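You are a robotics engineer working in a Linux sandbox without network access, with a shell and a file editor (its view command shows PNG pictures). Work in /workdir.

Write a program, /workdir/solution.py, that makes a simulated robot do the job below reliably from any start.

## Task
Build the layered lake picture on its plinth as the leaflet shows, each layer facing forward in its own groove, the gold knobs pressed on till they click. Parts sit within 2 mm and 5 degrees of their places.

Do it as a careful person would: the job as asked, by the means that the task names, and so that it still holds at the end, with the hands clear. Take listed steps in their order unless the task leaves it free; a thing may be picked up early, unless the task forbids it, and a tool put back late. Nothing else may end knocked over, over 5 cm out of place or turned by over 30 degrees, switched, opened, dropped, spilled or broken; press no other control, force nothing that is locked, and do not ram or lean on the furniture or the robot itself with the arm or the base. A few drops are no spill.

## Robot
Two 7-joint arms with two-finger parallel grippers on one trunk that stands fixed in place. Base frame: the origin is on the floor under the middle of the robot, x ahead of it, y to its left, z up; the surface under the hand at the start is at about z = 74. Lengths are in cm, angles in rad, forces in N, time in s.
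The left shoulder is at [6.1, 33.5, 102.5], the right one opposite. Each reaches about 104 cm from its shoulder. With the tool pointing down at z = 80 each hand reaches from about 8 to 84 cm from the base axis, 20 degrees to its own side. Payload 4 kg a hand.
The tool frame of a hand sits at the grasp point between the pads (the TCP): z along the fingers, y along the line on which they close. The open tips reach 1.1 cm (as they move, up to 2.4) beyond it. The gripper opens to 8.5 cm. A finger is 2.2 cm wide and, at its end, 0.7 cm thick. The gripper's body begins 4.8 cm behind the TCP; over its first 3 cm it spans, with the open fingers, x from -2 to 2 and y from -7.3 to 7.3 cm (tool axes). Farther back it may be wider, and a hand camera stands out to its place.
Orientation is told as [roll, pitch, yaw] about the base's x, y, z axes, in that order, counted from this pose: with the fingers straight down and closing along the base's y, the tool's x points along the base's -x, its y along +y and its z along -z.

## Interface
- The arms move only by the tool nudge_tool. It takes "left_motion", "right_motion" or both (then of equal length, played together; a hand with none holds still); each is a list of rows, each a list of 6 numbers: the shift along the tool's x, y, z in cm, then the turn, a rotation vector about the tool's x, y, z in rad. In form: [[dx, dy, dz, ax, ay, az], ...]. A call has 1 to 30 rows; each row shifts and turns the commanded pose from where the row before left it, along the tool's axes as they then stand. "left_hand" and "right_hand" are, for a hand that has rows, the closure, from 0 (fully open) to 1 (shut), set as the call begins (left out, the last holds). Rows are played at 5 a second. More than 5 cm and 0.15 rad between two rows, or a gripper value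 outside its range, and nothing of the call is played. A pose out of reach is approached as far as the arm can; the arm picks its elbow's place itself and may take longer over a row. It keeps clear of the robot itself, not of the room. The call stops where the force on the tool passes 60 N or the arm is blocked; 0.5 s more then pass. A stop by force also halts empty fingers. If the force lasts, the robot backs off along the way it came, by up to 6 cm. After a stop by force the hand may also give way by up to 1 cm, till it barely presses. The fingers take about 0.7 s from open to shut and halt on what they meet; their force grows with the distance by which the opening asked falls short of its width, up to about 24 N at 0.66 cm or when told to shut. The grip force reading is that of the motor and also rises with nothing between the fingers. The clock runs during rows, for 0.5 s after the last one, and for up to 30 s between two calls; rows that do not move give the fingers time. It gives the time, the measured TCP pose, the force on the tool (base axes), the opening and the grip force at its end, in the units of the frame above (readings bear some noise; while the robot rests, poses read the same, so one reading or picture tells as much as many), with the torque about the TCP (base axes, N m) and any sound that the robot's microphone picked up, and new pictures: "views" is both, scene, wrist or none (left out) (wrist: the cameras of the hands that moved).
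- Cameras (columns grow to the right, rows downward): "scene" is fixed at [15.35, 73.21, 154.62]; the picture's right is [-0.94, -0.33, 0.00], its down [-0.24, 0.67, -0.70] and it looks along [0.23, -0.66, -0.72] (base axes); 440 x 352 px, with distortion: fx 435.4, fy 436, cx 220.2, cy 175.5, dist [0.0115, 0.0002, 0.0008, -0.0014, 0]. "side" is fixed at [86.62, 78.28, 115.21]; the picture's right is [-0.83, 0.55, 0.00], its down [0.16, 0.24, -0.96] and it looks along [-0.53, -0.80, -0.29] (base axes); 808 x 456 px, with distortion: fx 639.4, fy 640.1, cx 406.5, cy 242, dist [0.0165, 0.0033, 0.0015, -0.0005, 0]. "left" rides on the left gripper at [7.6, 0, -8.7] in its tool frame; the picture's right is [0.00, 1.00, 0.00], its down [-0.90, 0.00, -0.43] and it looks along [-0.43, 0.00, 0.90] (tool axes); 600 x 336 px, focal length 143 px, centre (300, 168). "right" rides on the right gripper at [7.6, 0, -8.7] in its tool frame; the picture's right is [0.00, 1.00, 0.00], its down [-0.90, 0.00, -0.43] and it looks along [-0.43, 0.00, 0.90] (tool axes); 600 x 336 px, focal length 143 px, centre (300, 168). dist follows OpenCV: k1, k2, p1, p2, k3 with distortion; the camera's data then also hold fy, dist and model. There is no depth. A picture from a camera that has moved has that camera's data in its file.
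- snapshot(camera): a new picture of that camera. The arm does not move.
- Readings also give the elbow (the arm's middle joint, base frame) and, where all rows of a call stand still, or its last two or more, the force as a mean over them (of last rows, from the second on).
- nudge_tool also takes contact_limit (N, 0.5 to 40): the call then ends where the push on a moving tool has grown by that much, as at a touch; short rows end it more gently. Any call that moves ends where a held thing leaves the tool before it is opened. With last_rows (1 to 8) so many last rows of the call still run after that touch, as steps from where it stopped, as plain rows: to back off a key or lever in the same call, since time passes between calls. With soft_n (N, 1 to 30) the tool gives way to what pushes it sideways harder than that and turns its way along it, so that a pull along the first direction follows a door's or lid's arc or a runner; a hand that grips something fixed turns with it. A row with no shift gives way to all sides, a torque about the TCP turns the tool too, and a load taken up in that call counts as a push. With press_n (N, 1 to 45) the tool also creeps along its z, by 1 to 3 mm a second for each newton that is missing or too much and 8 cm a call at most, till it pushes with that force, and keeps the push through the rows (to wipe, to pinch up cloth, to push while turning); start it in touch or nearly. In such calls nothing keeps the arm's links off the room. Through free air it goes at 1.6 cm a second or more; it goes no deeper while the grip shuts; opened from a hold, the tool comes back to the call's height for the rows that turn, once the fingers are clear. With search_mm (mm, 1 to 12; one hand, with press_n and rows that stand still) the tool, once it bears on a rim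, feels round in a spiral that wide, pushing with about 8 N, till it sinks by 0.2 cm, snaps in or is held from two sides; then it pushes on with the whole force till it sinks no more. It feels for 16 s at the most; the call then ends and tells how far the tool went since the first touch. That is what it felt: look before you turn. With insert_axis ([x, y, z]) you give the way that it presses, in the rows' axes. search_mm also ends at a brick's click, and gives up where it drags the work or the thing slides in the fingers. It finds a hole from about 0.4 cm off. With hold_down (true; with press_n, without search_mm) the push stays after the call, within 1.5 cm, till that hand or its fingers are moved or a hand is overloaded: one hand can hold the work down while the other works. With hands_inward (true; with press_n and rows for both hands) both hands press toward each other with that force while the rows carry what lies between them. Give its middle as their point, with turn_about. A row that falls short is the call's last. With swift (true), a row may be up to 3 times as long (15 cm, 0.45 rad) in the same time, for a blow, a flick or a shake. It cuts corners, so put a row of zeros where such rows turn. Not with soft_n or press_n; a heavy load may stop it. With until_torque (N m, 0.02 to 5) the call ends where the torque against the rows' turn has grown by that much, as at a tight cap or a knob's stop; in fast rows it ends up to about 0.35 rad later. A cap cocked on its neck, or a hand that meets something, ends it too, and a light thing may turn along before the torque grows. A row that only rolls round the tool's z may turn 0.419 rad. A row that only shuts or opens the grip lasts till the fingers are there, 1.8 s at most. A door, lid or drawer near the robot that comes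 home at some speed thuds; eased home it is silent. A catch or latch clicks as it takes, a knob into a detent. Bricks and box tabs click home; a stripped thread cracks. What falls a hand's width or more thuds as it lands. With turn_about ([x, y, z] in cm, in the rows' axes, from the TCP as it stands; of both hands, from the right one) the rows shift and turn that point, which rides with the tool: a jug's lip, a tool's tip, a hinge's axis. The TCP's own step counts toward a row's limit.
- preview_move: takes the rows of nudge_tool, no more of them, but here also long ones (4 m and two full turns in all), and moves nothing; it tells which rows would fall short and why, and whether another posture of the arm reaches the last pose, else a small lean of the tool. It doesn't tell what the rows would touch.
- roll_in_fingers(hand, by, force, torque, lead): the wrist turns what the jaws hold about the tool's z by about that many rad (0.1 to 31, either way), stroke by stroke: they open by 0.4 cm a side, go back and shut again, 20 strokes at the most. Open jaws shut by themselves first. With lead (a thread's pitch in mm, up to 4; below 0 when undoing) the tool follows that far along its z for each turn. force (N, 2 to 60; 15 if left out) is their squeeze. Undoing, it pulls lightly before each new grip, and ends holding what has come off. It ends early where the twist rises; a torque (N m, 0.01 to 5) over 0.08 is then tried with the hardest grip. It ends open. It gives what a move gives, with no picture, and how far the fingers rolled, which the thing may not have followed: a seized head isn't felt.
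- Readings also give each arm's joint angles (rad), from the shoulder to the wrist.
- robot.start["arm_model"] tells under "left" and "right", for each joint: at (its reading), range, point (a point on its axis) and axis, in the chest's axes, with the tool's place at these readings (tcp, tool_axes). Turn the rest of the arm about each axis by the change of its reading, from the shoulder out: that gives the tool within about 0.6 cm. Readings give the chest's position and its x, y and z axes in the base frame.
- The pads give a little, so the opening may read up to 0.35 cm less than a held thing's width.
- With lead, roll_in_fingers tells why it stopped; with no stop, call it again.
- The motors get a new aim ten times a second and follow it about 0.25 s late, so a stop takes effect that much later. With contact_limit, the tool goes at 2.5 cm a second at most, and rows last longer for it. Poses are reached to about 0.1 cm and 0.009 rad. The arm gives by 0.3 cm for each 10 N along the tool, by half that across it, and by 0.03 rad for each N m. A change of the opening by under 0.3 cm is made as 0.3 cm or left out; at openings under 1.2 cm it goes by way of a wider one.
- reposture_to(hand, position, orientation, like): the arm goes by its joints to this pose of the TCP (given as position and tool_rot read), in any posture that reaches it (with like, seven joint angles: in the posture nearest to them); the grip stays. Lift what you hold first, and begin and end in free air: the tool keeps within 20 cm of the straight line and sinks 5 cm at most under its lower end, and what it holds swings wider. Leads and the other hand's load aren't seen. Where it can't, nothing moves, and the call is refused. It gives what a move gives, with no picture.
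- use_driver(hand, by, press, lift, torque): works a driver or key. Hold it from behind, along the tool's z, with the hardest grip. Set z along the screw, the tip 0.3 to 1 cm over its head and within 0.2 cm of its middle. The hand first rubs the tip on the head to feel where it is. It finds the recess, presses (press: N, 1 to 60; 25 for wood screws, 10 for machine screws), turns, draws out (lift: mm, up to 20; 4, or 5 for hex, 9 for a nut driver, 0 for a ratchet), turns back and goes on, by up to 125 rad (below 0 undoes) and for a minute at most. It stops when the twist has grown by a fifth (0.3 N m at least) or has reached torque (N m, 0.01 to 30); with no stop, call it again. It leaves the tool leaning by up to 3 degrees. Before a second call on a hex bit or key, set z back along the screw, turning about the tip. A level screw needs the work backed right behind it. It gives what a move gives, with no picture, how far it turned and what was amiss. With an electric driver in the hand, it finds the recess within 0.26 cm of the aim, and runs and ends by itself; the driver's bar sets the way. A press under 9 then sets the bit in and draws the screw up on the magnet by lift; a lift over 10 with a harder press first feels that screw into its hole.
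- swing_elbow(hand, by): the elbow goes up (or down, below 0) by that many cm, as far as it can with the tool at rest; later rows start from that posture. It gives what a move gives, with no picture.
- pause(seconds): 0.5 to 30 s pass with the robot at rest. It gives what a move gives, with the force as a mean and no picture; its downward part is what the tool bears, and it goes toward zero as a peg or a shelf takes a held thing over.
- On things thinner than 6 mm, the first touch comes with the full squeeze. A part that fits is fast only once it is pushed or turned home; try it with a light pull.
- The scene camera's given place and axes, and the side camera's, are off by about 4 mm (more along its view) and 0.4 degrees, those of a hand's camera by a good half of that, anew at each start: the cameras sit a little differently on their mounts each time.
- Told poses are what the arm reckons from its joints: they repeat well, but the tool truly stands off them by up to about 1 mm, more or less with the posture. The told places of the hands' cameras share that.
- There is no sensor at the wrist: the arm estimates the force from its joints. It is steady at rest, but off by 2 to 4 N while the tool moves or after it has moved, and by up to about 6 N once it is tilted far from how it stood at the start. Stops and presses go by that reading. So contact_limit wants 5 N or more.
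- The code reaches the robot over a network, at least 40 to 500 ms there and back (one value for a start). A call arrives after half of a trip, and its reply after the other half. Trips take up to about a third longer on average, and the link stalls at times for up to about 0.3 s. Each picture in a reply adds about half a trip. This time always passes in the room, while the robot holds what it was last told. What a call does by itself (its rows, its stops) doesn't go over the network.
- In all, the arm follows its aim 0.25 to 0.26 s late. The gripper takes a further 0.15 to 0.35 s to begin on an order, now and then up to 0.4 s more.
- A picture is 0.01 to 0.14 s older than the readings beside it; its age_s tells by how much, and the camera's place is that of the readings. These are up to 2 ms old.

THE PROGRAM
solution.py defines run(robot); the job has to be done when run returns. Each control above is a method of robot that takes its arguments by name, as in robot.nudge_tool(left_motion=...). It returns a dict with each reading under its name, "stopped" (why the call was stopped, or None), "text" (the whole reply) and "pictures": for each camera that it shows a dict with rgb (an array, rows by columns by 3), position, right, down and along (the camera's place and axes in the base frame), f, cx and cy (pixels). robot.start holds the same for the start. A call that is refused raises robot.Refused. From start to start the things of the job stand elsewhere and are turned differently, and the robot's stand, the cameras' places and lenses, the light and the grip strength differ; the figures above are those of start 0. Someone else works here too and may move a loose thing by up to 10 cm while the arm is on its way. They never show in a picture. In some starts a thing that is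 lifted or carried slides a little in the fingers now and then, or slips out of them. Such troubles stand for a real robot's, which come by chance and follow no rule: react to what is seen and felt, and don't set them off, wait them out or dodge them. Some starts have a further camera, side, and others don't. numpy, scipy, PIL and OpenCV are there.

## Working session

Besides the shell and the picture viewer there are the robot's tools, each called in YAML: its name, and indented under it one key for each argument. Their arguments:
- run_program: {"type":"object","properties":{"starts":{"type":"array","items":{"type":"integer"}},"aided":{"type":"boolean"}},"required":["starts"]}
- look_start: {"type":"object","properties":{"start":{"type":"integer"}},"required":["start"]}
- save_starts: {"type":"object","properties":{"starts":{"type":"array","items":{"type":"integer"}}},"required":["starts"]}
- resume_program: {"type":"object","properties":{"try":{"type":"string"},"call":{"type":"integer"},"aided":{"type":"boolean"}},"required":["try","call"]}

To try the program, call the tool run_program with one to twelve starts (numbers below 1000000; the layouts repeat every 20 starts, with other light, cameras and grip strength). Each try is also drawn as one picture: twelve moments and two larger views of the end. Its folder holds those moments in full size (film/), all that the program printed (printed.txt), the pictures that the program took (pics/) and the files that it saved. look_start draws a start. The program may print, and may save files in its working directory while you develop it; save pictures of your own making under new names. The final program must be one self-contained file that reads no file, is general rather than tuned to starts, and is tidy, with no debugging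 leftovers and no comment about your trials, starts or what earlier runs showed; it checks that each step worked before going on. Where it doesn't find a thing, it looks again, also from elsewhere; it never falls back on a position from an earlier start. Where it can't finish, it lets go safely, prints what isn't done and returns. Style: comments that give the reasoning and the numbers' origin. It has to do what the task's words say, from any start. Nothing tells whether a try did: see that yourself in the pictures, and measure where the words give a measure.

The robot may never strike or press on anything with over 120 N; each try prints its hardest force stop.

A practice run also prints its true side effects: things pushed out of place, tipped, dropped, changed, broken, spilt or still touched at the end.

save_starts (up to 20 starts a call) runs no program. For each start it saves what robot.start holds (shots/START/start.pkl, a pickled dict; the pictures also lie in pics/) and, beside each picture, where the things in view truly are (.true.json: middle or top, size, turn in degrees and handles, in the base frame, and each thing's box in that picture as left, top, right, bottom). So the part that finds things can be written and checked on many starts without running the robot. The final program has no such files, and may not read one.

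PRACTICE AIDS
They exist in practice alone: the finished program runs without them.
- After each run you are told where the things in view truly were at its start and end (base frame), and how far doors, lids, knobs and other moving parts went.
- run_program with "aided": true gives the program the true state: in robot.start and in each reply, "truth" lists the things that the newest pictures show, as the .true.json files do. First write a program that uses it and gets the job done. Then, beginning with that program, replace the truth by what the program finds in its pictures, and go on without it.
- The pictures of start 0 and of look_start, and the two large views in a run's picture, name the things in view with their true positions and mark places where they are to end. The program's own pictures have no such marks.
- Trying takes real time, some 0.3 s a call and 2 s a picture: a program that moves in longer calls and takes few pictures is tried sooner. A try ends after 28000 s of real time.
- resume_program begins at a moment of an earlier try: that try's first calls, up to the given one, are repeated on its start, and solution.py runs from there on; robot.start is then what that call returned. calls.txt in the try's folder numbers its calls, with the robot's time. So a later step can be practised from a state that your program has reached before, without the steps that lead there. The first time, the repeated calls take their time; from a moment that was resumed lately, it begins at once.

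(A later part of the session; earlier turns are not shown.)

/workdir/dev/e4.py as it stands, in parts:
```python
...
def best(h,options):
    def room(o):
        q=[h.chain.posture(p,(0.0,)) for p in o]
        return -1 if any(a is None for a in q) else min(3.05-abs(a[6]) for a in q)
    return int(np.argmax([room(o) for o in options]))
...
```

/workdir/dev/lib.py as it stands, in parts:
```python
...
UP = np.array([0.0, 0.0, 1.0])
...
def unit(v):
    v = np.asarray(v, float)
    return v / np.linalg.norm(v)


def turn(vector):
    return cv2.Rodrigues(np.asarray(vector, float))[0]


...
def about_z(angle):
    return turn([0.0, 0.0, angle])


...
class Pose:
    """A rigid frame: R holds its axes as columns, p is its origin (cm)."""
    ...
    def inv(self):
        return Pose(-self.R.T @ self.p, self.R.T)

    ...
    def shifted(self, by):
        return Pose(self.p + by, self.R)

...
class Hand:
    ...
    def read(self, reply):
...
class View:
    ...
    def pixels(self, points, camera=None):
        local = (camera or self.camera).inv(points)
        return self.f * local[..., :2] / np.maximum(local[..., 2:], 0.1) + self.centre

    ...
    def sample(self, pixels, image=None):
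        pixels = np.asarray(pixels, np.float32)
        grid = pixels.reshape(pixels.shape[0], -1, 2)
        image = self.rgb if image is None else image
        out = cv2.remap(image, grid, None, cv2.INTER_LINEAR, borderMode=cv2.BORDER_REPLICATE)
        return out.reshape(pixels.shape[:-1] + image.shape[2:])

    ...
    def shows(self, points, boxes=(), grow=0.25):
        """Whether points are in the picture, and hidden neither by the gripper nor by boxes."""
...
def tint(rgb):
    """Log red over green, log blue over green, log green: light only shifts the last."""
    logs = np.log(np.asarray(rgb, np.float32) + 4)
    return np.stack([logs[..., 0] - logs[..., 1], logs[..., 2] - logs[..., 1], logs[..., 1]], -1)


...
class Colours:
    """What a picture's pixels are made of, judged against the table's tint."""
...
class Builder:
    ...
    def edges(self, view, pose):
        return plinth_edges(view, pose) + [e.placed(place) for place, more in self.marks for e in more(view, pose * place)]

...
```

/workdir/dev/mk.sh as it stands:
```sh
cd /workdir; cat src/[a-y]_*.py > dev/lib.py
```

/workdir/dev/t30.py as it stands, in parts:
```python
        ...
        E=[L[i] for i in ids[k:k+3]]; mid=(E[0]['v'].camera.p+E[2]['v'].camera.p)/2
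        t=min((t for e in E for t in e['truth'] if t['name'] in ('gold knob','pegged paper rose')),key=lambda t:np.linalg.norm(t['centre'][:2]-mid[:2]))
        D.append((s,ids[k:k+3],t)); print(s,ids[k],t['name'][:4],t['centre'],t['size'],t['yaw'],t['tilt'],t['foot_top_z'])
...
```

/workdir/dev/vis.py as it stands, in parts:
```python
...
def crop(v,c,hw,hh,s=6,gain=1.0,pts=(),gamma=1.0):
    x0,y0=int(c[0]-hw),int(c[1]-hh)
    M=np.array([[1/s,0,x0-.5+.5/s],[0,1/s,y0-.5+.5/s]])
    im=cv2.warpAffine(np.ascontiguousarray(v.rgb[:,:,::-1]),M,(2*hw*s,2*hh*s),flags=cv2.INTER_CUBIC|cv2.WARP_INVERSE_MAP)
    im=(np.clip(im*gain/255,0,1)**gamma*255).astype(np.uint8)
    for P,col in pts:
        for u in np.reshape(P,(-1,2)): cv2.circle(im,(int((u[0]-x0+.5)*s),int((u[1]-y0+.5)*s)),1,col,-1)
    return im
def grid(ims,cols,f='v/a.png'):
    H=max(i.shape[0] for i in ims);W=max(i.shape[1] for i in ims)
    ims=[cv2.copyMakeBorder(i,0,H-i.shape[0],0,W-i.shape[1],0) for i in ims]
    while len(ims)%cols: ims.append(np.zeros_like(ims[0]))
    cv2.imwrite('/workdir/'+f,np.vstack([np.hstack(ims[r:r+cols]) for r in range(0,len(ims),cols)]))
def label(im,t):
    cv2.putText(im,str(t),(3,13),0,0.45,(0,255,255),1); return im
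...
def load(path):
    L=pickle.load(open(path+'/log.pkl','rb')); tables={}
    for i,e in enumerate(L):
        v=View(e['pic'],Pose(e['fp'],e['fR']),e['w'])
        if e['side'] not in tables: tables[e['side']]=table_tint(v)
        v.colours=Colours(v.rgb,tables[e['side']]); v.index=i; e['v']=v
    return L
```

View /workdir/v/a.png

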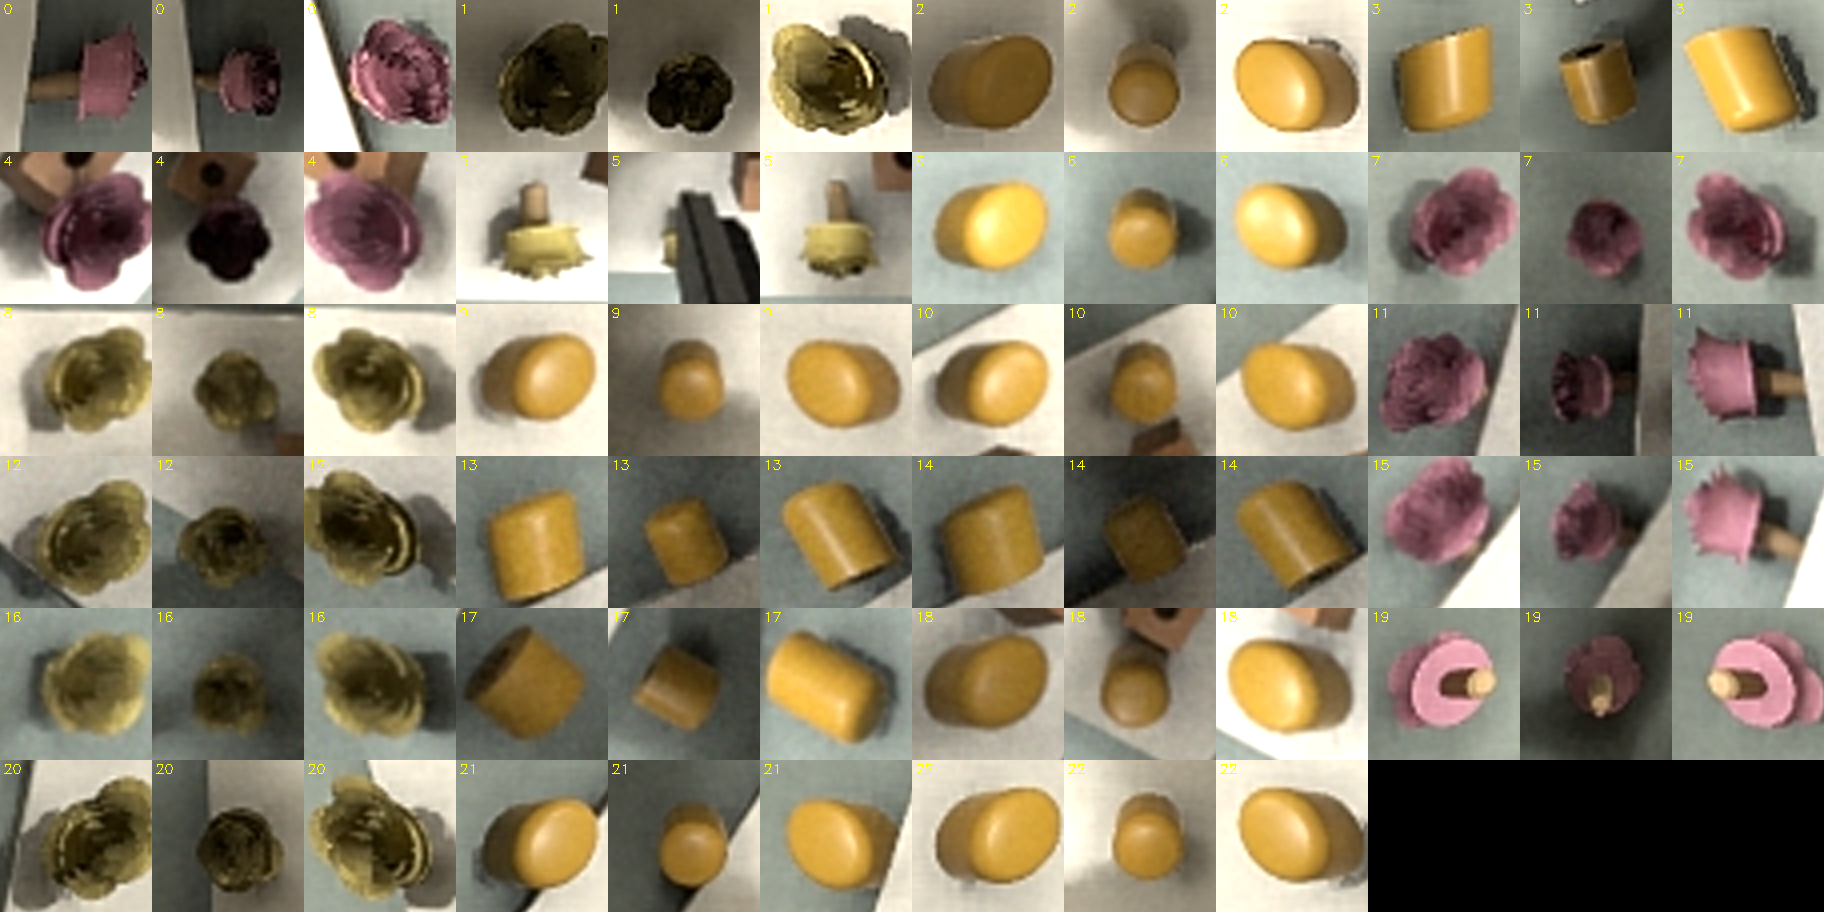

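```bash
cd /workdir && cat dev/e2.py | sed -n 1,200p; ls runs/004_start0 runs/005_start0; cat runs/005_start0/printed.txt | tail -60 | cut -c1-220
```

```text
def run(robot):
    np.set_printoptions(suppress=True,precision=3,linewidth=200)
    a=Arm(robot,'right'); l=Arm(robot,'left')
    a.travel([25,-55,105],down(-90))
    S=np.array([86.62,78.28,115.21]); d=np.array([-0.5304,-0.7976,-0.2873]); ri=np.array([-.8327,.5538,0]); dn=np.array([.1591,.2392,-.9578])
    def present(tag,dist,back,rolls,bottom=0):
        z=(-ri+dn)/2**.5; z/=np.linalg.norm(z)
        x=d-z*(d@z); x/=np.linalg.norm(x); R=np.c_[x,np.cross(z,x),z]
        for r in rolls:
            Rr=R@Rot.from_rotvec([0,0,np.radians(r)]).as_matrix()
            if l.travel(S+d*dist-z*back,Rr): l.look(tag,'side')
        if bottom:
            Rr=R@Rot.from_rotvec([0,-np.radians(bottom),0]).as_matrix()
            if l.travel(S+d*dist-Rr[:,2]*back,Rr): l.look(tag,'side')
    l.grip(0.6)
    # side
    l.travel([46.5,-16.3,95],down(0)); l.go([46.5,-16.3,91]); l.look('presid'); l.go([46.5,-16.3,86.3],step=1); l.show()
    l.grip(1.0); l.show('side'); l.look('side0')
    l.go([46.5,-16.3,89],step=0.5); l.show(); l.go([46.5,-16.3,100]); l.look('side1'); l.travel([46,10,108],down(0))
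    present('side',22,4.5,(0,90,-90),60)
    l.travel([46,10,108],down(0))
    l.travel([46.5,-16.3,100],down(0)); l.go([46.5,-16.3,89]); l.look('side2'); l.go([46.5,-16.3,86.3],step=0.5,contact_limit=6); l.show('back'); l.grip(0.6)
    l.go([46.5,-16.3,95]); 
    # knob
    l.travel([38.6,-25.0,95],down(0)); l.go([38.6,-25.0,82]); l.look('preknob'); l.go([38.6,-25.0,78],step=1); l.grip(1.0); l.show('knob'); l.look('knob0')
    l.go([38.6,-25.0,95]); l.look('knob1'); l.travel([46,10,108],down(0))
    present('knob',13,2,(0,),75)
    l.travel([46,10,108],down(0))
    l.travel([38.6,-25.0,95],down(0)); l.go([38.6,-25.0,79]);l.go([38.6,-25.0,78],step=0.5,contact_limit=6); l.grip(0.6)
    l.go([38.6,-25.0,95])
    # rose
    l.travel([32.4,-9.2,88],down(0)); l.go([32.4,-9.2,82]); l.look('prerose'); l.go([32.4,-9.2,77.7],step=1); l.grip(1.0); l.show('rose'); l.look('rose0')
    l.go([32.4,-9.2,95]); l.look('rose1'); l.travel([46,10,108],down(0))
    present('rose',13,2,(0,),75)
    l.travel([46,10,108],down(0))
    l.travel([32.4,-9.2,88],down(0)); l.go([32.4,-9.2,79]);l.go([32.4,-9.2,77.7],step=0.5,contact_limit=6); l.grip(0.6)
    l.go([32.4,-9.2,88])
    # small steps
    l.travel([35,3.7,84],down(0))
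    for st in (0,0.03,0.03,0.03,0.03,-0.03,-0.03,-0.03,-0.03):
        r=robot.nudge_tool(left_motion=[[st,0,0,0,0,0]]); l.upd(r); l.show(st); l.look('step')
    l.go([35,3.7,95])
    # layer
    l.travel([42,27.4,92],down(-2+90)); l.go([42,27.4,89],hand=0.75); l.look('prelayer'); l.go([42,27.4,85.7],step=1); l.grip(1.0); l.show('layer'); l.look('layer0')
    l.go([42,27.4,89],step=0.5); l.go([42,27.4,100]); l.look('layer1')
    present('layer',28,6,(90,-90,0))
runs/004_start0:
calls.txt
film
film.png
log.pkl
pics
printed.txt
solution.py

runs/005_start0:
calls.txt
film
film.png
log.pkl
pics
printed.txt
solution.py
travel 5.2s [-0.07 -0.03  0.  ] [0.23 0.   0.22] [-0.86 -0.03  0.    1.88 -0.    1.29  2.43] [ 0.21 -0.    0.21  0.    0.01  0.   -0.  ] None
travel 14.6s [ 0.04  0.01 -0.02] [ 0.11  0.11 -0.11] [ 0.88  0.88  0.    0.79 -0.    1.47  2.26] [-0.01  0.01 -0.03 -0.01  0.03  0.01 -0.01] None
 left [ 46.54 -16.32  86.2 ] [0.11 0.11 0.  ] F [ 0.6 -1.2  0.7] w 3.45 0.1 q [0.86, 0.946, -0.049, 0.948, 0.042, 1.25, 2.239] 25.2
side left [ 46.53 -16.33  86.17] [0.11 0.11 0.  ] F [ 0.6 -1.1  0.6] w 1.35 23.3 q [0.862, 0.946, -0.049, 0.948, 0.042, 1.25, 2.239] 27.3
 left [ 46.48 -16.28  89.06] [0.   0.11 0.  ] F [-0.9 -1.1 -3.1] w 1.35 23.3 q [0.86, 0.92, -0.054, 0.909, 0.045, 1.314, 2.238] 29.3
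travel 2.7s [0.01 0.01 0.07] [0. 0. 0.] [0.52 0.36 0.   1.3  0.   1.48 2.62] [-0.02  0.   -0.03 -0.    0.01  0.   -0.01] None
refused [ 71.795  61.734 111.937] it found no way there; nothing moved
refused [ 71.795  61.734 111.937] it found no way there; nothing moved
travel 4.7s [-0.02  0.07  0.02] [-0.08  0.11 -0.29] [-0.68  0.65  0.    1.02 -0.77  1.08  1.63] [-0.01  0.   -0.02 -0.01  0.02  0.   -0.01] None
travel 11.4s [-0.05 -0.02 -0.  ] [ 0.1   0.1  -0.09] [-0.18  0.57  0.    1.96  2.59  0.94 -0.44] [-0.02 -0.   -0.02  0.    0.    0.    0.01] None
travel 10.8s [ 0.04 -0.03 -0.02] [0. 0. 0.] [0.52 0.36 0.   1.3  0.   1.48 2.62] [-0.03  0.   -0.04 -0.    0.01 -0.   -0.01] None
travel 2.5s [ 0.03 -0.02 -0.05] [0.   0.   0.11] [ 0.88  0.88  0.    0.64 -0.    1.62  2.26] [-0.01  0.   -0.02 -0.    0.02 -0.   -0.01] None
back left [ 46.45 -16.28  86.22] [0.   0.   0.11] F [-1.  -1.1 -0.3] w 1.4 24.1 q [0.862, 0.942, -0.047, 0.956, 0.04, 1.244, 2.238] 66.4
travel 1.6s [-0.06  0.02 -0.03] [0.   0.   0.11] [ 1.06  0.99  0.    0.58 -0.    1.58  2.09] [-0.01 -0.   -0.04  0.    0.03 -0.   -0.01] None
knob left [ 38.59 -25.    78.02] [0.   0.   0.11] F [-0.4  0.1  0.6] w 1.88 23.9 q [1.047, 1.108, -0.026, 0.867, 0.024, 1.168, 2.072] 76.7
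travel 3.0s [-0.04  0.01  0.01] [0.   0.   0.11] [0.52 0.36 0.   1.3  0.   1.48 2.62] [-0.02  0.   -0.04 -0.    0.01 -0.   -0.01] None
travel 4.1s [ 0.03  0.04 -0.02] [-0.15  0.13 -0.16] [-0.7   1.02  0.    0.24 -0.68  1.4   2.93] [-0.01  0.02 -0.08 -0.05  0.08  0.02 -0.02] None
refused [ 78.337  66.486 111.271] it found no way there; nothing moved
travel 4.5s [-0.02 -0.07  0.06] [-0.11 -0.17  0.17] [0.52 0.36 0.   1.3  0.   1.48 2.62] [-0.01 -0.   -0.02  0.    0.01 -0.   -0.01] None
travel 2.6s [-0.01 -0.04 -0.04] [-0.17 -0.11 -0.11] [ 1.06  0.99  0.    0.58 -0.    1.58  2.09] [-0.   -0.   -0.01  0.01  0.01 -0.01 -0.  ] None
travel 3.4s [-0.04 -0.02  0.06] [-0.17 -0.11 -0.11] [ 1.01  0.61  0.    1.57 -0.    0.96  2.13] [-0.01 -0.   -0.02  0.    0.01 -0.   -0.01] None
rose left [32.44 -9.1  77.7 ] [-0.11 -0.11 -0.11] F [-1.2  0.  -0.1] w 2.2 23.7 q [0.997, 0.773, -0.019, 1.667, 0.021, 0.702, 2.119] 108.9
travel 2.7s [-0.02 -0.02  0.03] [-0.11 -0.11 -0.11] [0.52 0.36 0.   1.3  0.   1.48 2.62] [-0.01 -0.   -0.01  0.    0.   -0.   -0.  ] None
travel 4.1s [-0.03  0.03  0.04] [ 0.03 -0.12 -0.02] [-0.7   1.02  0.    0.24 -0.68  1.4   2.93] [-0.01 -0.   -0.07  0.01  0.07 -0.01 -0.  ] None
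refused [ 78.337  66.486 111.271] it found no way there; nothing moved
travel 4.5s [-0.02 -0.02  0.03] [-0.17  0.11  0.  ] [0.52 0.36 0.   1.3  0.   1.48 2.62] [-0.03  0.   -0.04 -0.    0.01 -0.   -0.01] None
travel 2.3s [-0.05 -0.04 -0.06] [ 0.11 -0.11  0.11] [ 1.01  0.61  0.    1.57 -0.    0.96  2.13] [-0.02  0.   -0.03 -0.    0.02 -0.   -0.03] None
travel 1.7s [-0.01  0.    0.04] [ 0.   -0.11  0.11] [ 0.79  0.52  0.    1.92 -0.    0.7   2.35] [ 0.01 -0.    0.01  0.   -0.   -0.    0.  ] None
0 left [35.01  3.69 84.02] [ 0.11 -0.11  0.23] F [-0.9 -1.2  0. ] w 3.4 0.1 q [0.796, 0.52, 0.01, 1.918, -0.005, 0.703, 2.354] 133.1
0.03 left [35.01  3.69 84.02] [ 0.11 -0.11  0.23] F [-0.8 -1.1 -0.1] w 3.4 0.1 q [0.796, 0.52, 0.01, 1.918, -0.005, 0.703, 2.354] 134.2
0.03 left [34.95  3.64 84.02] [ 0.11 -0.11  0.11] F [-1.  -1.1  0. ] w 3.4 0.1 q [0.798, 0.52, 0.01, 1.92, -0.003, 0.702, 2.353] 135.3
0.03 left [34.96  3.65 84.02] [ 0.11 -0.11  0.11] F [-0.9 -1.1  0. ] w 3.4 0.0 q [0.798, 0.52, 0.01, 1.92, -0.003, 0.702, 2.353] 136.3
0.03 left [34.95  3.65 84.02] [ 0.11 -0.11  0.11] F [-0.9 -1.2  0. ] w 3.4 0.2 q [0.798, 0.52, 0.01, 1.92, -0.003, 0.702, 2.353] 137.4
-0.03 left [34.95  3.65 84.02] [ 0.11 -0.11  0.11] F [-0.9 -1.2  0. ] w 3.4 0.0 q [0.798, 0.52, 0.01, 1.92, -0.003, 0.702, 2.353] 138.5
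-0.03 left [34.95  3.65 84.02] [ 0.11 -0.11  0.11] F [-0.9 -1.1  0.1] w 3.4 0.1 q [0.798, 0.52, 0.01, 1.92, -0.003, 0.702, 2.353] 139.8
-0.03 left [34.95  3.65 84.02] [ 0.11 -0.11  0.11] F [-0.9 -1.1  0.1] w 3.4 0.0 q [0.798, 0.52, 0.01, 1.92, -0.003, 0.702, 2.353] 140.9
-0.03 left [35.02  3.68 84.03] [ 0.11 -0.11  0.11] F [-1.  -1.2  0. ] w 3.4 0.2 q [0.796, 0.52, 0.009, 1.918, -0.003, 0.703, 2.354] 142.0
travel 3.5s [0.03 0.03 0.01] [-0.18 -0.28 -0.11] [0.15 0.29 0.   1.96 0.   0.89 1.46] [-0.01 -0.   -0.01  0.   -0.   -0.01  0.  ] None
layer left [41.99 27.41 85.7 ] [ 0.    0.11 87.89] F [-0.8  0.9 -0.6] w 0.28 19.8 q [0.136, 0.408, -0.016, 2.056, 0.007, 0.677, 1.452] 152.5
travel 9.9s [ 0.01  0.03 -0.03] [0.09 0.08 0.03] [-0.67  0.5   0.    1.31 -0.82  0.98 -1.41] [ 0.03 -0.    0.04  0.   -0.02  0.01  0.01] None
refused [ 67.561  57.282 111.229] it found no way there; nothing moved
travel 5.4s [ 0.05 -0.04  0.01] [ 0.22 -0.25 -0.25] [-0.31  0.53  0.6   1.33 -1.14  1.18 -2.83] [ 0.01  0.    0.01  0.   -0.01  0.    0.01] None
```

```bash
cd /workdir && cat > dev/t31.py <<'EOF'
exec(open('dev/vis.py').read())
D=pickle.load(open('dev/small.pkl','rb')); Ls={}
ims=[]
for n,(s,ids,t) in enumerate(D):
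    if s not in Ls: Ls[s]=load(f'runs/012_start{s}')
    out=[]
    for i in ids:
        v=Ls[s][i]['v']; c=v.pixels(t['centre']); r=int(0.6*v.f/v.camera.inv(t['centre'])[2]); x,y=c.astype(int)
        T=v.colours.tint[y-r:y+r+1,x-r:x+r+1].reshape(-1,3); H=v.colours.hue[y-r:y+r+1,x-r:x+r+1]
        m=v.rgb[y-r:y+r+1,x-r:x+r+1].reshape(-1,3).mean(0); mt=tint(m)-(tint(v.rgb)-v.colours.tint)[0,0]
        out.append('%s h%4.0f [%4.0f %4.0f]'%(mt,np.degrees(np.arctan2(mt[1]+.02,mt[0]-.06)),*np.percentile(H,[10,90])))
        C=v.colours
        hsv=np.stack([(C.hue%360)/2,np.clip(C.strength*500,0,255),np.full_like(C.hue,255)],-1).astype(np.uint8)
        class W: pass
        w=W(); w.rgb=cv2.cvtColor(hsv,cv2.COLOR_HSV2RGB).astype(np.float32)
        ims.append(label(crop(w,c,25,25,3,1.0),n))
    print(n,s,t['name'][:4],t['centre'],t['yaw'],t['tilt'],*out)
grid(ims,12)
EOF
python3 dev/t31.py
```

```text
0 33 pegg [24.6, -17.8, 74.8] -107.0 62 [ 0.36  0.   -0.93] h   5 [ -58   24] [ 0.4   0.04 -1.07] h  11 [ -48   21] [ 0.5   0.17 -0.56] h  23 [  20   26]
1 33 pegg [41.1, -19.2, 76.1] -12.0 0 [ 0.23 -0.61 -1.79] h -74 [ -80  -45] [ 0.22 -0.46 -1.88] h -69 [ -78  -13] [ 0.23 -0.75 -1.  ] h -77 [ -82  -74]
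2 33 gold [31.6, -16.5, 75.8] 115.0 0 [ 0.33 -0.73 -0.65] h -70 [ -72  -67] [ 0.3  -0.58 -0.54] h -67 [ -71  -61] [ 0.27 -0.55  0.12] h -68 [ -72  -59]
3 33 gold [22.9, -6.1, 74.9] 84.0 87 [ 0.28 -0.57  0.02] h -69 [ -73  -60] [ 0.28 -0.51 -0.43] h -66 [ -74  -59] [ 0.29 -0.67  0.1 ] h -71 [ -74  -65]
4 24 pegg [30.1, -19.8, 76.4] -35.0 3 [ 0.59  0.18 -1.53] h  21 [  16   26] [ 0.62  0.12 -2.7 ] h  14 [  -3   25] [ 0.54  0.18 -1.34] h  22 [  19   25]
5 24 pegg [37.2, -19.0, 75.6] -138.0 61 [ 0.17 -0.37 -0.23] h -73 [ -79  -50] [ 0.1  -0.12 -0.96] h -65 [ -80   -1] [ 0.16 -0.39 -0.21] h -75 [ -79  -50]
6 24 gold [29.0, -10.8, 75.0] 160.0 0 [ 0.26 -0.63  0.14] h -72 [ -74  -69] [ 0.3  -0.67 -0.24] h -70 [ -72  -66] [ 0.26 -0.53 -0.01] h -69 [ -73  -64]
7 37 pegg [31.2, -1.4, 75.3] 29.0 0 [ 0.54  0.19 -0.93] h  23 [  18   28] [ 0.54  0.17 -1.36] h  21 [  14   27] [ 0.56  0.19 -0.98] h  23 [  18   27]
8 37 pegg [41.0, -8.0, 76.1] -83.0 0 [ 0.2  -0.59 -0.63] h -76 [ -80  -73] [ 0.19 -0.55 -0.99] h -76 [ -80  -72] [ 0.2  -0.62 -0.72] h -77 [ -82  -74]
9 37 gold [26.6, -20.9, 75.8] 178.0 0 [ 0.26 -0.48  0.09] h -66 [ -71  -59] [ 0.3  -0.6  -0.21] h -67 [ -72  -61] [ 0.28 -0.65  0.17] h -71 [ -74  -66]
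10 37 gold [24.9, -9.7, 75.8] -20.0 0 [ 0.26 -0.5   0.15] h -67 [ -73  -59] [ 0.31 -0.7  -0.27] h -70 [ -73  -65] [ 0.28 -0.66  0.23] h -71 [ -74  -66]
11 46 pegg [49.5, -9.8, 74.8] 55.0 62 [ 0.51  0.18 -0.66] h  24 [  20   27] [ 0.46  0.08 -1.15] h  13 [ -21   23] [ 0.4   0.11 -0.31] h  20 [ -50   29]
12 46 pegg [39.2, -25.8, 76.1] 37.0 0 [ 0.18 -0.55 -0.7 ] h -77 [ -83  -72] [ 0.2  -0.57 -1.18] h -75 [ -84  -64] [ 0.21 -0.63 -0.79] h -76 [ -82  -71]
13 46 gold [56.9, -9.7, 74.9] 174.0 90 [ 0.28 -0.69  0.24] h -72 [ -75  -65] [ 0.33 -0.85 -0.27] h -72 [ -75  -70] [ 0.28 -0.63  0.15] h -70 [ -75  -62]
14 46 gold [44.3, -9.8, 74.9] -2.0 90 [ 0.29 -0.71 -0.  ] h -72 [ -75  -68] [ 0.32 -0.81 -0.74] h -72 [ -76  -67] [ 0.28 -0.64 -0.01] h -70 [ -75  -63]
15 55 pegg [38.9, -4.8, 74.8] -22.0 62 [ 0.46  0.15 -0.53] h  23 [  20   26] [ 0.46  0.11 -1.08] h  18 [  10   23] [ 0.36  0.09 -0.28] h  20 [ -45   29]
16 55 pegg [47.1, -1.3, 75.3] -146.0 0 [ 0.19 -0.55 -0.73] h -76 [ -80  -73] [ 0.2  -0.63 -1.3 ] h -77 [ -82  -72] [ 0.2  -0.66 -1.05] h -78 [ -81  -74]
17 55 gold [22.6, -10.1, 74.9] 88.0 90 [ 0.32 -0.79 -0.45] h -71 [ -74  -68] [ 0.32 -0.69 -0.75] h -69 [ -74  -62] [ 0.3  -0.74  0.01] h -72 [ -74  -68]
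18 55 gold [28.5, -8.1, 75.8] -158.0 0 [ 0.31 -0.67 -0.31] h -69 [ -72  -64] [ 0.31 -0.62 -0.5 ] h -67 [ -72  -62] [ 0.27 -0.54  0.12] h -68 [ -72  -62]
19 58 pegg [47.2, -12.1, 75.3] -15.0 180 [ 0.39  0.11 -0.22] h  21 [ -34   30] [ 0.35 -0.09 -0.9 ] h -14 [ -51   13] [ 0.36  0.05 -0.21] h  13 [ -50   30]
20 58 pegg [35.8, -35.2, 76.1] 11.0 0 [ 0.18 -0.57 -0.95] h -77 [ -82  -74] [ 0.22 -0.66 -1.57] h -76 [ -81  -72] [ 0.2  -0.7  -1.03] h -78 [ -83  -75]
21 58 gold [34.1, -26.8, 75.0] -112.0 0 [ 0.26 -0.51 -0.18] h -68 [ -73  -60] [ 0.3  -0.64 -0.42] h -68 [ -73  -63] [ 0.28 -0.65  0.06] h -71 [ -74  -66]
22 58 gold [48.4, -27.7, 75.8] 94.0 0 [ 0.28 -0.65 -0.05] h -70 [ -74  -66] [ 0.31 -0.65 -0.14] h -69 [ -72  -64] [ 0.26 -0.53  0.08] h -68 [ -73  -60]
```

View /workdir/v/a.png

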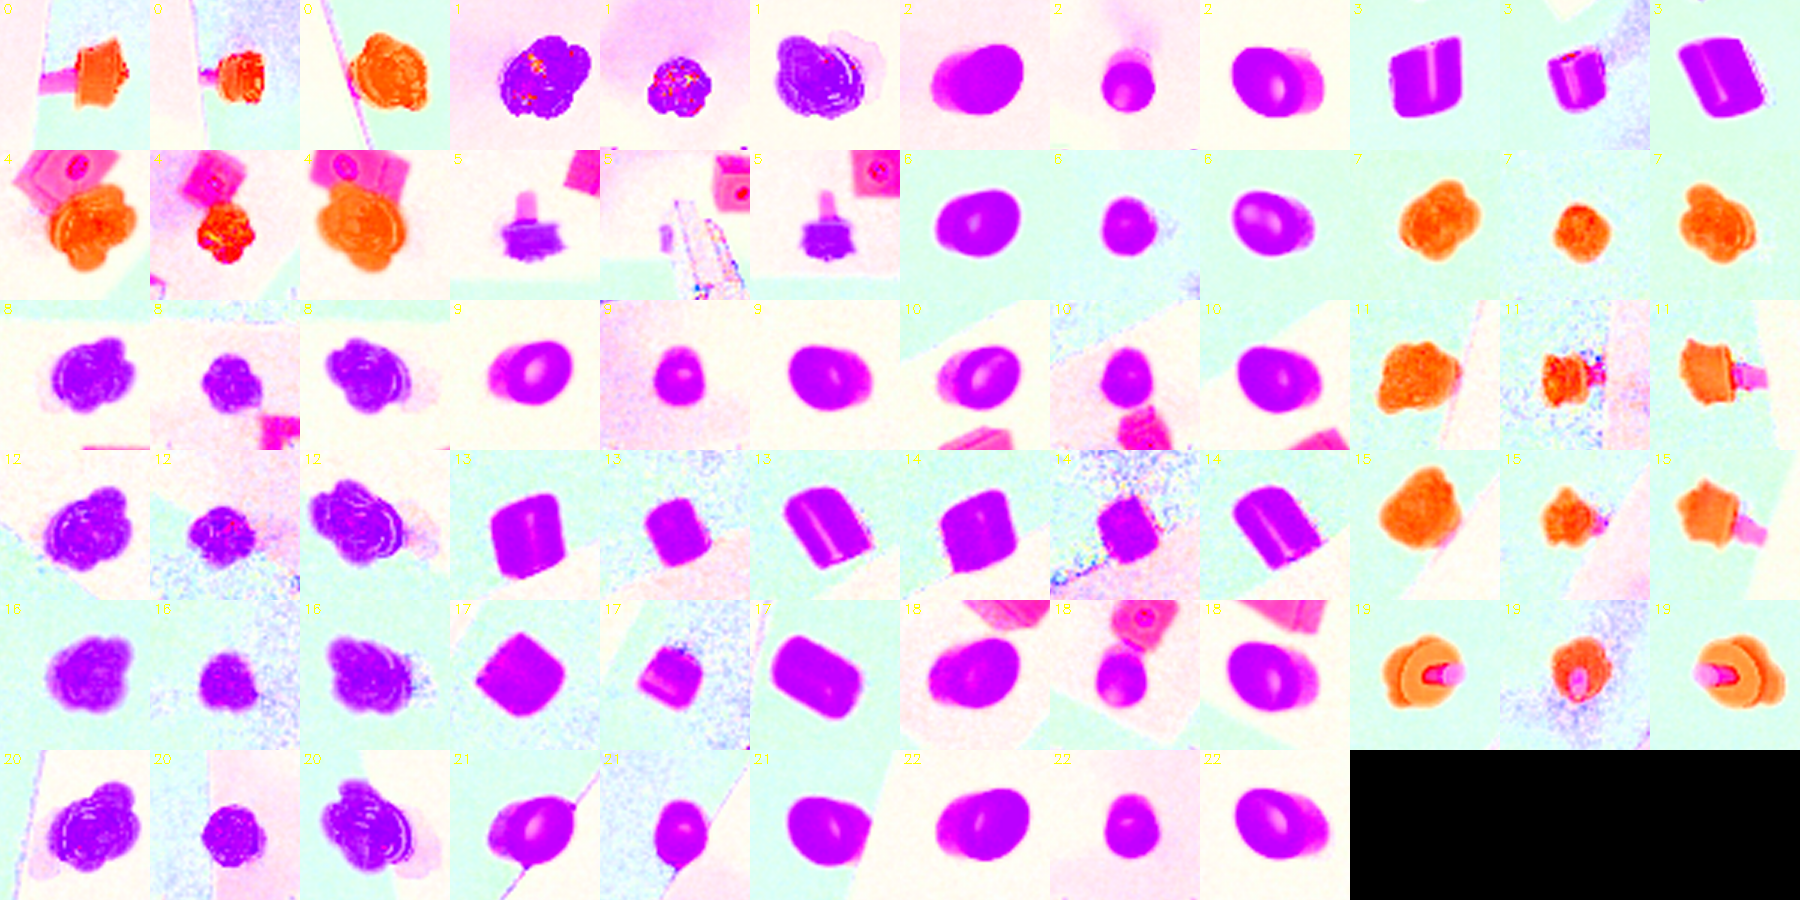

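```bash
cd /workdir && cat > src/f_small.py <<'EOF'


# ---------------------------------------------------------------- knobs and roses

def rings(profile, n=24):
    """Points on circles about the z axis, one circle for each (radius, height)."""
    angle = np.arange(n) * 2 * np.pi / n
    return np.concatenate([np.c_[r * np.cos(angle), r * np.sin(angle), np.full(n, z)] for r, z in profile])


def along(axis, p=(0, 0, 0)):
    """A frame with this z axis and a level y axis."""
    heading, tilt = np.arctan2(axis[1], axis[0]), np.arccos(np.clip(axis[2], -1, 1))
    return Pose(p, about_z(heading) @ turn([0, tilt, 0]))


class Knob:
    """A round part's frame lies at the end that goes first onto its seat; z runs to its top."""
    name, hues = "gold knob", (-95, -55)
    width, middle = 1.9, 1.0            # between the pads; height of the coloured body's middle
    body = rings([(0.95, 0), (0.95, 1.7), (0.86, 1.91), (0.65, 2.0)])
    blur = np.full(len(body), 0.04)     # how far the outline may stray from these points
    peg = None
    tilts = (0, 90, 180)                # the ways in which it can rest on a level top


class PinkRose:
    name, hues = "pink rose", (0, 50)
    width, middle = 2.2, 1.9
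    body = rings([(0.88, 1.3), (1.15, 2.3), (0.6, 2.6)])
    blur = np.repeat([0.04, 0.15, 0.15], 24)        # the disc under the petals is truly round
    peg = rings([(0.29, 0), (0.29, 1.3)], 8)
    tilts = (0, 62, 180)


class GreenRose(PinkRose):
    name, hues = "green rose", (-100, -62)


class Outline:
    """The blob of a small part's colour round a point in a picture, enlarged for finer edges."""
    ZOOM = 3
    WAYS = rings([(1, 0)])[:, :2]

    def __init__(self, view, point, kind, table):
        self.view = view
        self.scale = self.ZOOM * view.f / view.camera.inv(point)[2]        # enlarged pixels per cm
        half = int(3.6 * self.scale)
        self.corner = view.pixels(point) - half / self.ZOOM
        steps = np.arange(2 * half + 1) / self.ZOOM
        self.colours = Colours(view.sample(self.corner + np.stack(np.meshgrid(steps, steps), -1)), table)
        self.wood = self.colours.dyed(-62, -20, 0.16)
        dyed = ndimage.binary_opening(self.colours.dyed(*kind.hues, 0.24), iterations=2)
        blobs, _ = ndimage.label(ndimage.binary_closing(dyed, iterations=2))
        rows, columns = np.indices(blobs.shape)
        shares = np.bincount(blobs[np.hypot(rows - half, columns - half) < 1.6 * self.scale])
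        shares[0] = 0
        self.mask = ndimage.binary_fill_holes(blobs == shares.argmax()) & (shares.max() > 0)
        self.area = self.mask.sum() / self.scale ** 2
        if self.mask.any():
            self.reach = (np.argwhere(self.mask)[:, ::-1] @ self.WAYS.T).max(0) + 0.5

    def pixels(self, points):
        return (self.view.pixels(points) - self.corner) * self.ZOOM

    def drawn(self, points):
        hull = cv2.convexHull(np.round(self.pixels(points) * 16).astype(np.int32))
        return cv2.fillConvexPoly(np.zeros(self.mask.shape, np.uint8), hull, 1, shift=4) > 0

    def equations(self, pose, kind):
        """For each way out of the blob: how a shift moves the model's outline, and how far it has to go."""
        world = pose(kind.body)
        reach = self.pixels(world) @ self.WAYS.T
        outermost = reach.argmax(0)
        middle = pose([0, 0, kind.middle])
        slopes = (self.pixels(middle + 0.01 * np.eye(3)) - self.pixels(middle)) / 0.01
        return np.c_[self.WAYS @ slopes.T, self.reach - reach.max(0)] / (kind.blur[outermost, None] * self.scale)

    def mismatch(self, pose, kind):
        """The area (square cm) on which picture and model disagree; the thin peg counts double."""
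        body = self.drawn(pose(kind.body))
        wrong = (body ^ self.mask).sum()
        if kind.peg is not None:
            peg = self.drawn(pose(kind.peg)) & ~body & ~self.mask
            wrong += 2 * ((peg & ~self.wood).sum() - (peg & self.wood).sum())
        return wrong / self.scale ** 2

    def darkness(self, pose):
        """How much darker than the face round it a knob's hole looks; 0 where that face is turned away."""
        facing = -unit(self.view.camera.p - pose.p) @ pose.R[:, 2]
        if facing < 0.2:
            return 0.0
        spots = [self.view.sample(self.pixels(pose(rings([(r, 0)], 8))), self.colours.light) for r in (0.12, 0.68)]
        return facing * (np.median(spots[1]) - np.median(spots[0]))


def fit_small(outlines, kind, middle, axis):
    """The pose with this axis that fits the outlines best."""
    pose = along(axis, middle - kind.middle * axis)
    for _ in range(3):
        rows = np.concatenate([outline.equations(pose, kind) for outline in outlines])
        weight = 1 / np.sqrt(1 + (rows[:, 3:] / 2) ** 2)
        pose = pose.shifted(np.linalg.lstsq(rows[:, :3] * weight, rows[:, 3] * weight[:, 0], rcond=None)[0])
    return pose


def pose_small(outlines, kind, middle):
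    """Try the ways in which the part can rest. Returns the best pose and its mismatch per picture."""
    def trial(tilt, heading):
        pose = fit_small(outlines, kind, middle, about_z(np.radians(heading)) @ turn([0, np.radians(tilt), 0]) @ UP)
        cost = np.mean([outline.mismatch(pose, kind) for outline in outlines])
        if kind.peg is None:
            cost -= sum(outline.darkness(pose) for outline in outlines)
        return cost, tilt, heading, pose

    trials = [trial(tilt, heading) for tilt in kind.tilts for heading in range(0, 360 if 0 < tilt < 180 else 1, 15)]
    return sorted(trials, key=lambda t: t[0])
EOF
sh dev/mk.sh; cat > dev/t32.py <<'EOF'
exec(open('dev/vis.py').read())
D=pickle.load(open('dev/small.pkl','rb')); Ls={}
ims=[]; rng=np.random.default_rng(0)
for n,(s,ids,t) in enumerate(D):
    if s not in Ls: Ls[s]=load(f'runs/012_start{s}')
    V=[Ls[s][i]['v'] for i in ids]; table=(tint(V[0].rgb)-V[0].colours.tint)[0,0]
    kind=Knob if t['name'][0]=='g' else PinkRose if n in (0,4,7,11,15,19) else GreenRose
    c=np.r_[t['centre'][:2]+rng.normal(0,0.3,2),75.7]
    t0=time.time()
    O=[Outline(v,c,kind,table) for v in V if v.shows(c[None],grow=0.6)[0]]
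    R=pose_small(O,kind,c); cost,tilt,head,pose=R[0]
    other=next(r for r in R if r[3].R[:,2]@pose.R[:,2]<0.75)
    cen=pose([0,0,1.0 if kind is Knob else 1.3])
    print(n,kind.name,t['tilt'],'->',tilt,head,'cost %.2f next %.2f (%d %d)'%(cost,*other[:3]),'err',cen-t['centre'],'area',np.array([o.area for o in O]),'%.2fs'%(time.time()-t0))
    for o in O+[O[0]]*(3-len(O)):
        im=crop(o.view,o.view.pixels(t['centre']),19,19,4,1.2,[(o.view.pixels(pose(kind.body if kind.peg is None else np.r_[kind.body,kind.peg])),(0,255,0))])
        ims.append(label(im,n))
grid(ims,12)
EOF
python3 dev/t32.py
```

```text
0 pink rose 62 -> 62 195 cost 0.50 next 1.51 (180 0) err [-0.06  0.06  0.11] area [2.33 2.37 4.  ] 0.10s
1 green rose 0 -> 0 0 cost 1.15 next 1.63 (180 0) err [-0.12  0.01 -0.11] area [4.9  3.19 5.01] 0.09s
2 gold knob 0 -> 0 0 cost 0.66 next 0.87 (180 0) err [-0.07  0.1   0.01] area [4.65 3.38 4.56] 0.05s
3 gold knob 87 -> 90 165 cost 0.12 next 0.65 (90 345) err [-0.02  0.08  0.13] area [4.23 3.64 4.37] 0.10s
4 pink rose 3 -> 62 30 cost -0.18 next 0.91 (62 90) err [-0.55 -0.37  0.27] area [4.79 2.31 5.13] 0.05s
5 green rose 61 -> 62 105 cost 0.59 next 2.34 (62 315) err [-0.04 -0.16 -0.1 ] area [2.46 2.33] 0.04s
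6 gold knob 0 -> 0 0 cost 0.62 next 0.78 (180 0) err [0.03 0.09 0.11] area [4.4  3.52 4.06] 0.05s
7 pink rose 0 -> 0 0 cost 1.07 next 1.38 (180 0) err [ 0.04  0.05 -0.08] area [4.39 3.3  4.13] 0.05s
8 green rose 0 -> 0 0 cost 1.21 next 1.63 (180 0) err [ 0.09  0.06 -0.12] area [4.59 3.78 4.42] 0.05s
9 gold knob 0 -> 0 0 cost 0.85 next 0.88 (180 0) err [-0.03  0.08  0.09] area [4.26 3.52 4.26] 0.05s
10 gold knob 0 -> 0 0 cost 0.82 next 0.88 (180 0) err [0.04 0.04 0.12] area [4.1  3.48 4.3 ] 0.05s
11 pink rose 62 -> 62 90 cost 0.45 next 1.47 (180 0) err [ 0.02 -0.08 -0.03] area [3.96 2.55 2.49] 0.05s
12 green rose 0 -> 0 0 cost 1.11 next 1.58 (180 0) err [-0.12  0.06 -0.05] area [4.65 3.71 4.92] 0.05s
13 gold knob 90 -> 90 90 cost 0.66 next 0.69 (90 270) err [-0.1  -0.08  0.14] area [4.72 4.19 4.46] 0.06s
14 gold knob 90 -> 90 90 cost 0.54 next 0.54 (90 270) err [-0.07 -0.02  0.1 ] area [4.37 3.89 4.35] 0.05s
15 pink rose 62 -> 62 90 cost 0.69 next 1.59 (0 0) err [ 0.13  0.03 -0.05] area [4.1  2.73 2.47] 0.05s
16 green rose 0 -> 0 0 cost 0.86 next 1.26 (180 0) err [ 0.14 -0.01 -0.33] area [4.28 3.38 4.26] 0.05s
17 gold knob 90 -> 90 180 cost 0.43 next 0.58 (90 0) err [0.15 0.1  0.12] area [4.45 3.73 4.62] 0.05s
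18 gold knob 0 -> 0 0 cost 0.94 next 1.19 (180 0) err [ 0.1   0.01 -0.05] area [4.47 3.05 4.32] 0.06s
19 pink rose 180 -> 0 0 cost 1.25 next 1.27 (180 0) err [ 0.14 -0.06 -1.51] area [2.97 2.32 3.2 ] 0.11s
20 green rose 0 -> 0 0 cost 0.97 next 1.52 (180 0) err [ 0.13 -0.1  -0.13] area [4.92 3.68 4.81] 0.11s
21 gold knob 0 -> 0 0 cost 0.53 next 0.64 (180 0) err [ 0.15 -0.05  0.1 ] area [4.14 3.64 4.03] 0.11s
22 gold knob 0 -> 0 0 cost 0.55 next 0.69 (180 0) err [ 0.11 -0.05  0.01] area [4.72 3.65 4.62] 0.11s
```

View /workdir/v/a.png

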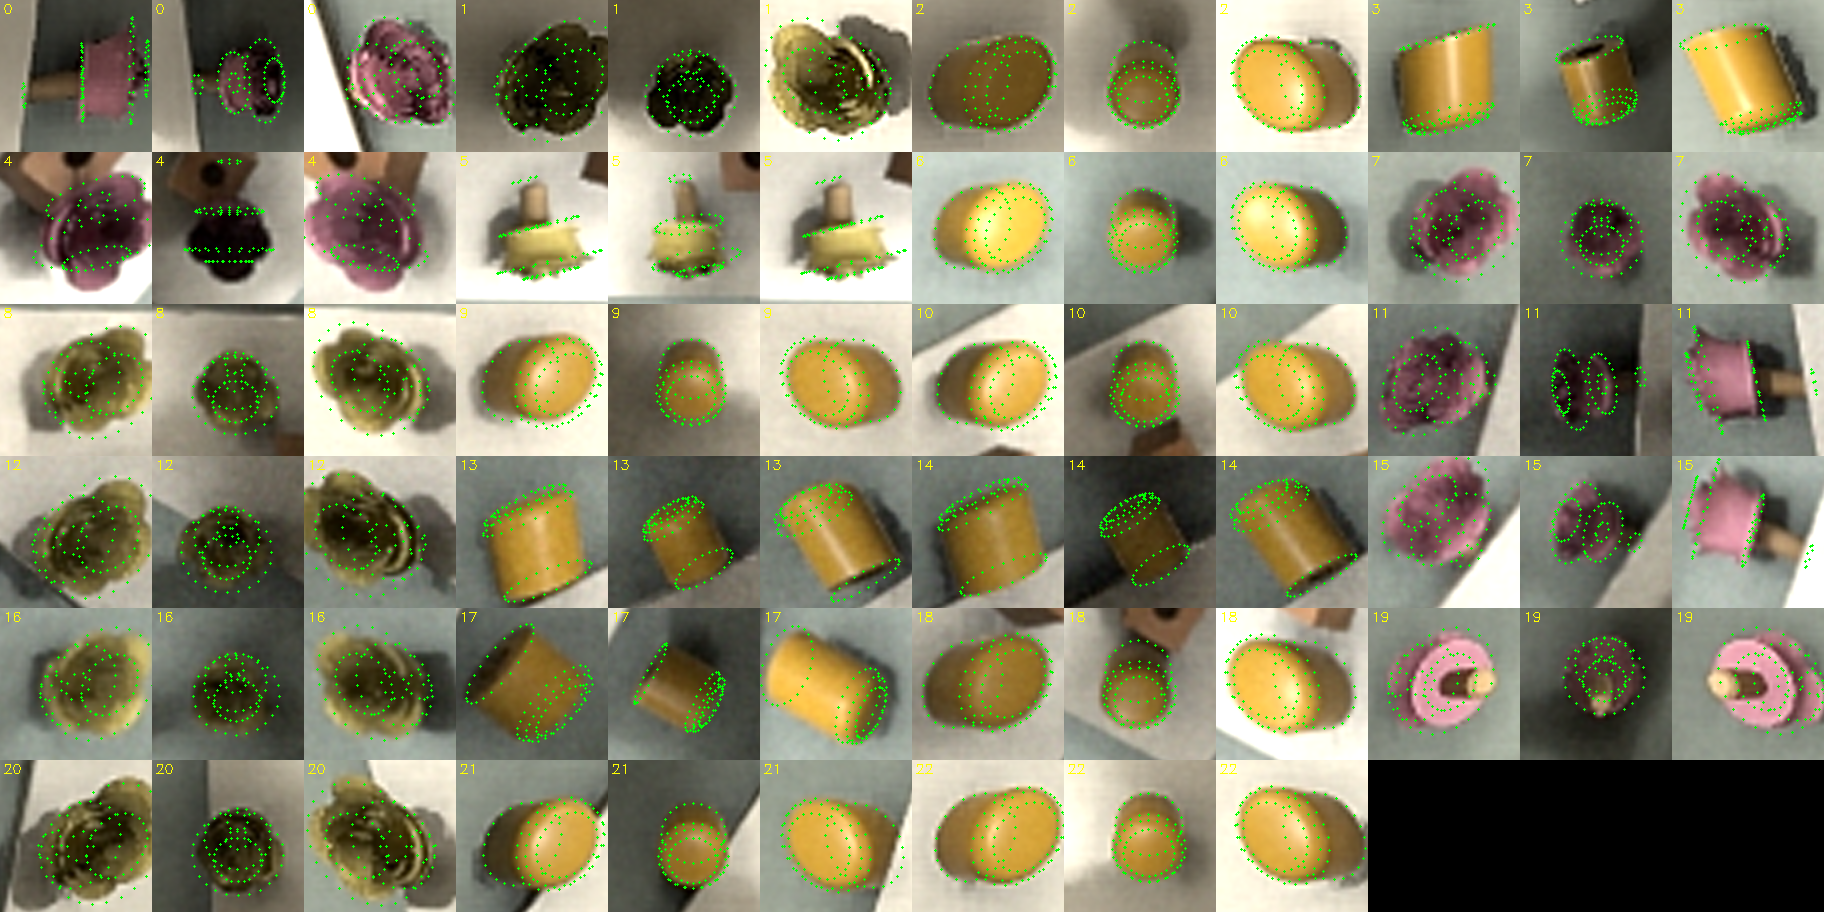

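```bash
cd /workdir && cat > dev/t33.py <<'EOF'
exec(open('dev/vis.py').read())
seen=set()
for d in sorted(glob.glob('runs/01[012]_start*'))+glob.glob('runs/008*'):
    s=int(d.split('start')[1])%20
    if s in seen: continue
    L=pickle.load(open(d+'/log.pkl','rb')); T={}
    for e in L:
        for t in e['truth'] or []: T.setdefault(t['name'],t)
    if 'lake picture leaflet' in T:
        seen.add(s); print(s,*[(k[-8:],T[k]['centre'],T[k]['yaw']) for k in ('lake picture leaflet','picture plinth','picture frame board','picture layer board')])
print(T['lake picture leaflet'])
EOF
python3 dev/t33.py; ls runs/012_start37/film | head -20; ls runs/012_start37
```

```text
10 (' leaflet', [69.6, -5.3, 87.3], -95.0) ('e plinth', [35.7, -5.6, 75.2], 179.0) ('me board', [39.0, -28.5, 75.2], -90.0) ('er board', [38.0, 19.6, 75.0], -92.0)
13 (' leaflet', [70.9, 4.3, 87.3], -89.0) ('e plinth', [43.8, 8.6, 75.2], -26.0) ('me board', [39.9, -18.2, 75.2], -86.0) ('er board', [39.0, 33.5, 75.0], -90.0)
15 (' leaflet', [68.5, 0.4, 87.3], -85.0) ('e plinth', [38.6, 9.6, 75.2], 9.0) ('me board', [39.0, -18.5, 75.2], -90.0) ('er board', [38.4, 31.7, 75.0], -94.0)
18 (' leaflet', [82.7, -3.6, 87.3], -73.0) ('e plinth', [48.6, -1.0, 75.2], 13.0) ('me board', [49.0, -28.5, 75.2], -90.0) ('er board', [49.5, 21.9, 75.0], -86.0)
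6 (' leaflet', [87.0, -1.2, 87.3], -85.0) ('e plinth', [55.6, 3.3, 75.2], 14.0) ('me board', [52.6, -23.6, 75.2], -91.0) ('er board', [51.8, 26.3, 75.0], -93.0)
4 (' leaflet', [67.5, -10.8, 87.3], -82.0) ('e plinth', [42.7, -3.2, 75.2], 119.0) ('me board', [38.9, -29.2, 75.2], -91.0) ('er board', [39.0, 23.5, 75.0], -90.0)
17 (' leaflet', [65.6, 16.4, 87.3], -89.0) ('e plinth', [42.6, 5.9, 75.2], -75.0) ('me board', [37.3, -18.8, 75.2], -92.0) ('er board', [37.2, 32.1, 75.0], -95.0)
00_0s.png
01_27s.png
02_45s.png
03_71s.png
04_92s.png
05_118s.png
06_145s.png
07_184s.png
08_216s.png
09_266s.png
10_316s.png
11_377s.png
calls.txt
film
film.png
log.pkl
notes.txt
pics
printed.txt
solution.pyTraceback (most recent call last):
  File "/workdir/dev/t33.py", line 11, in <module>
    print(T['lake picture leaflet'])
          ~^^^^^^^^^^^^^^^^^^^^^^^^
KeyError: 'lake picture leaflet'
```

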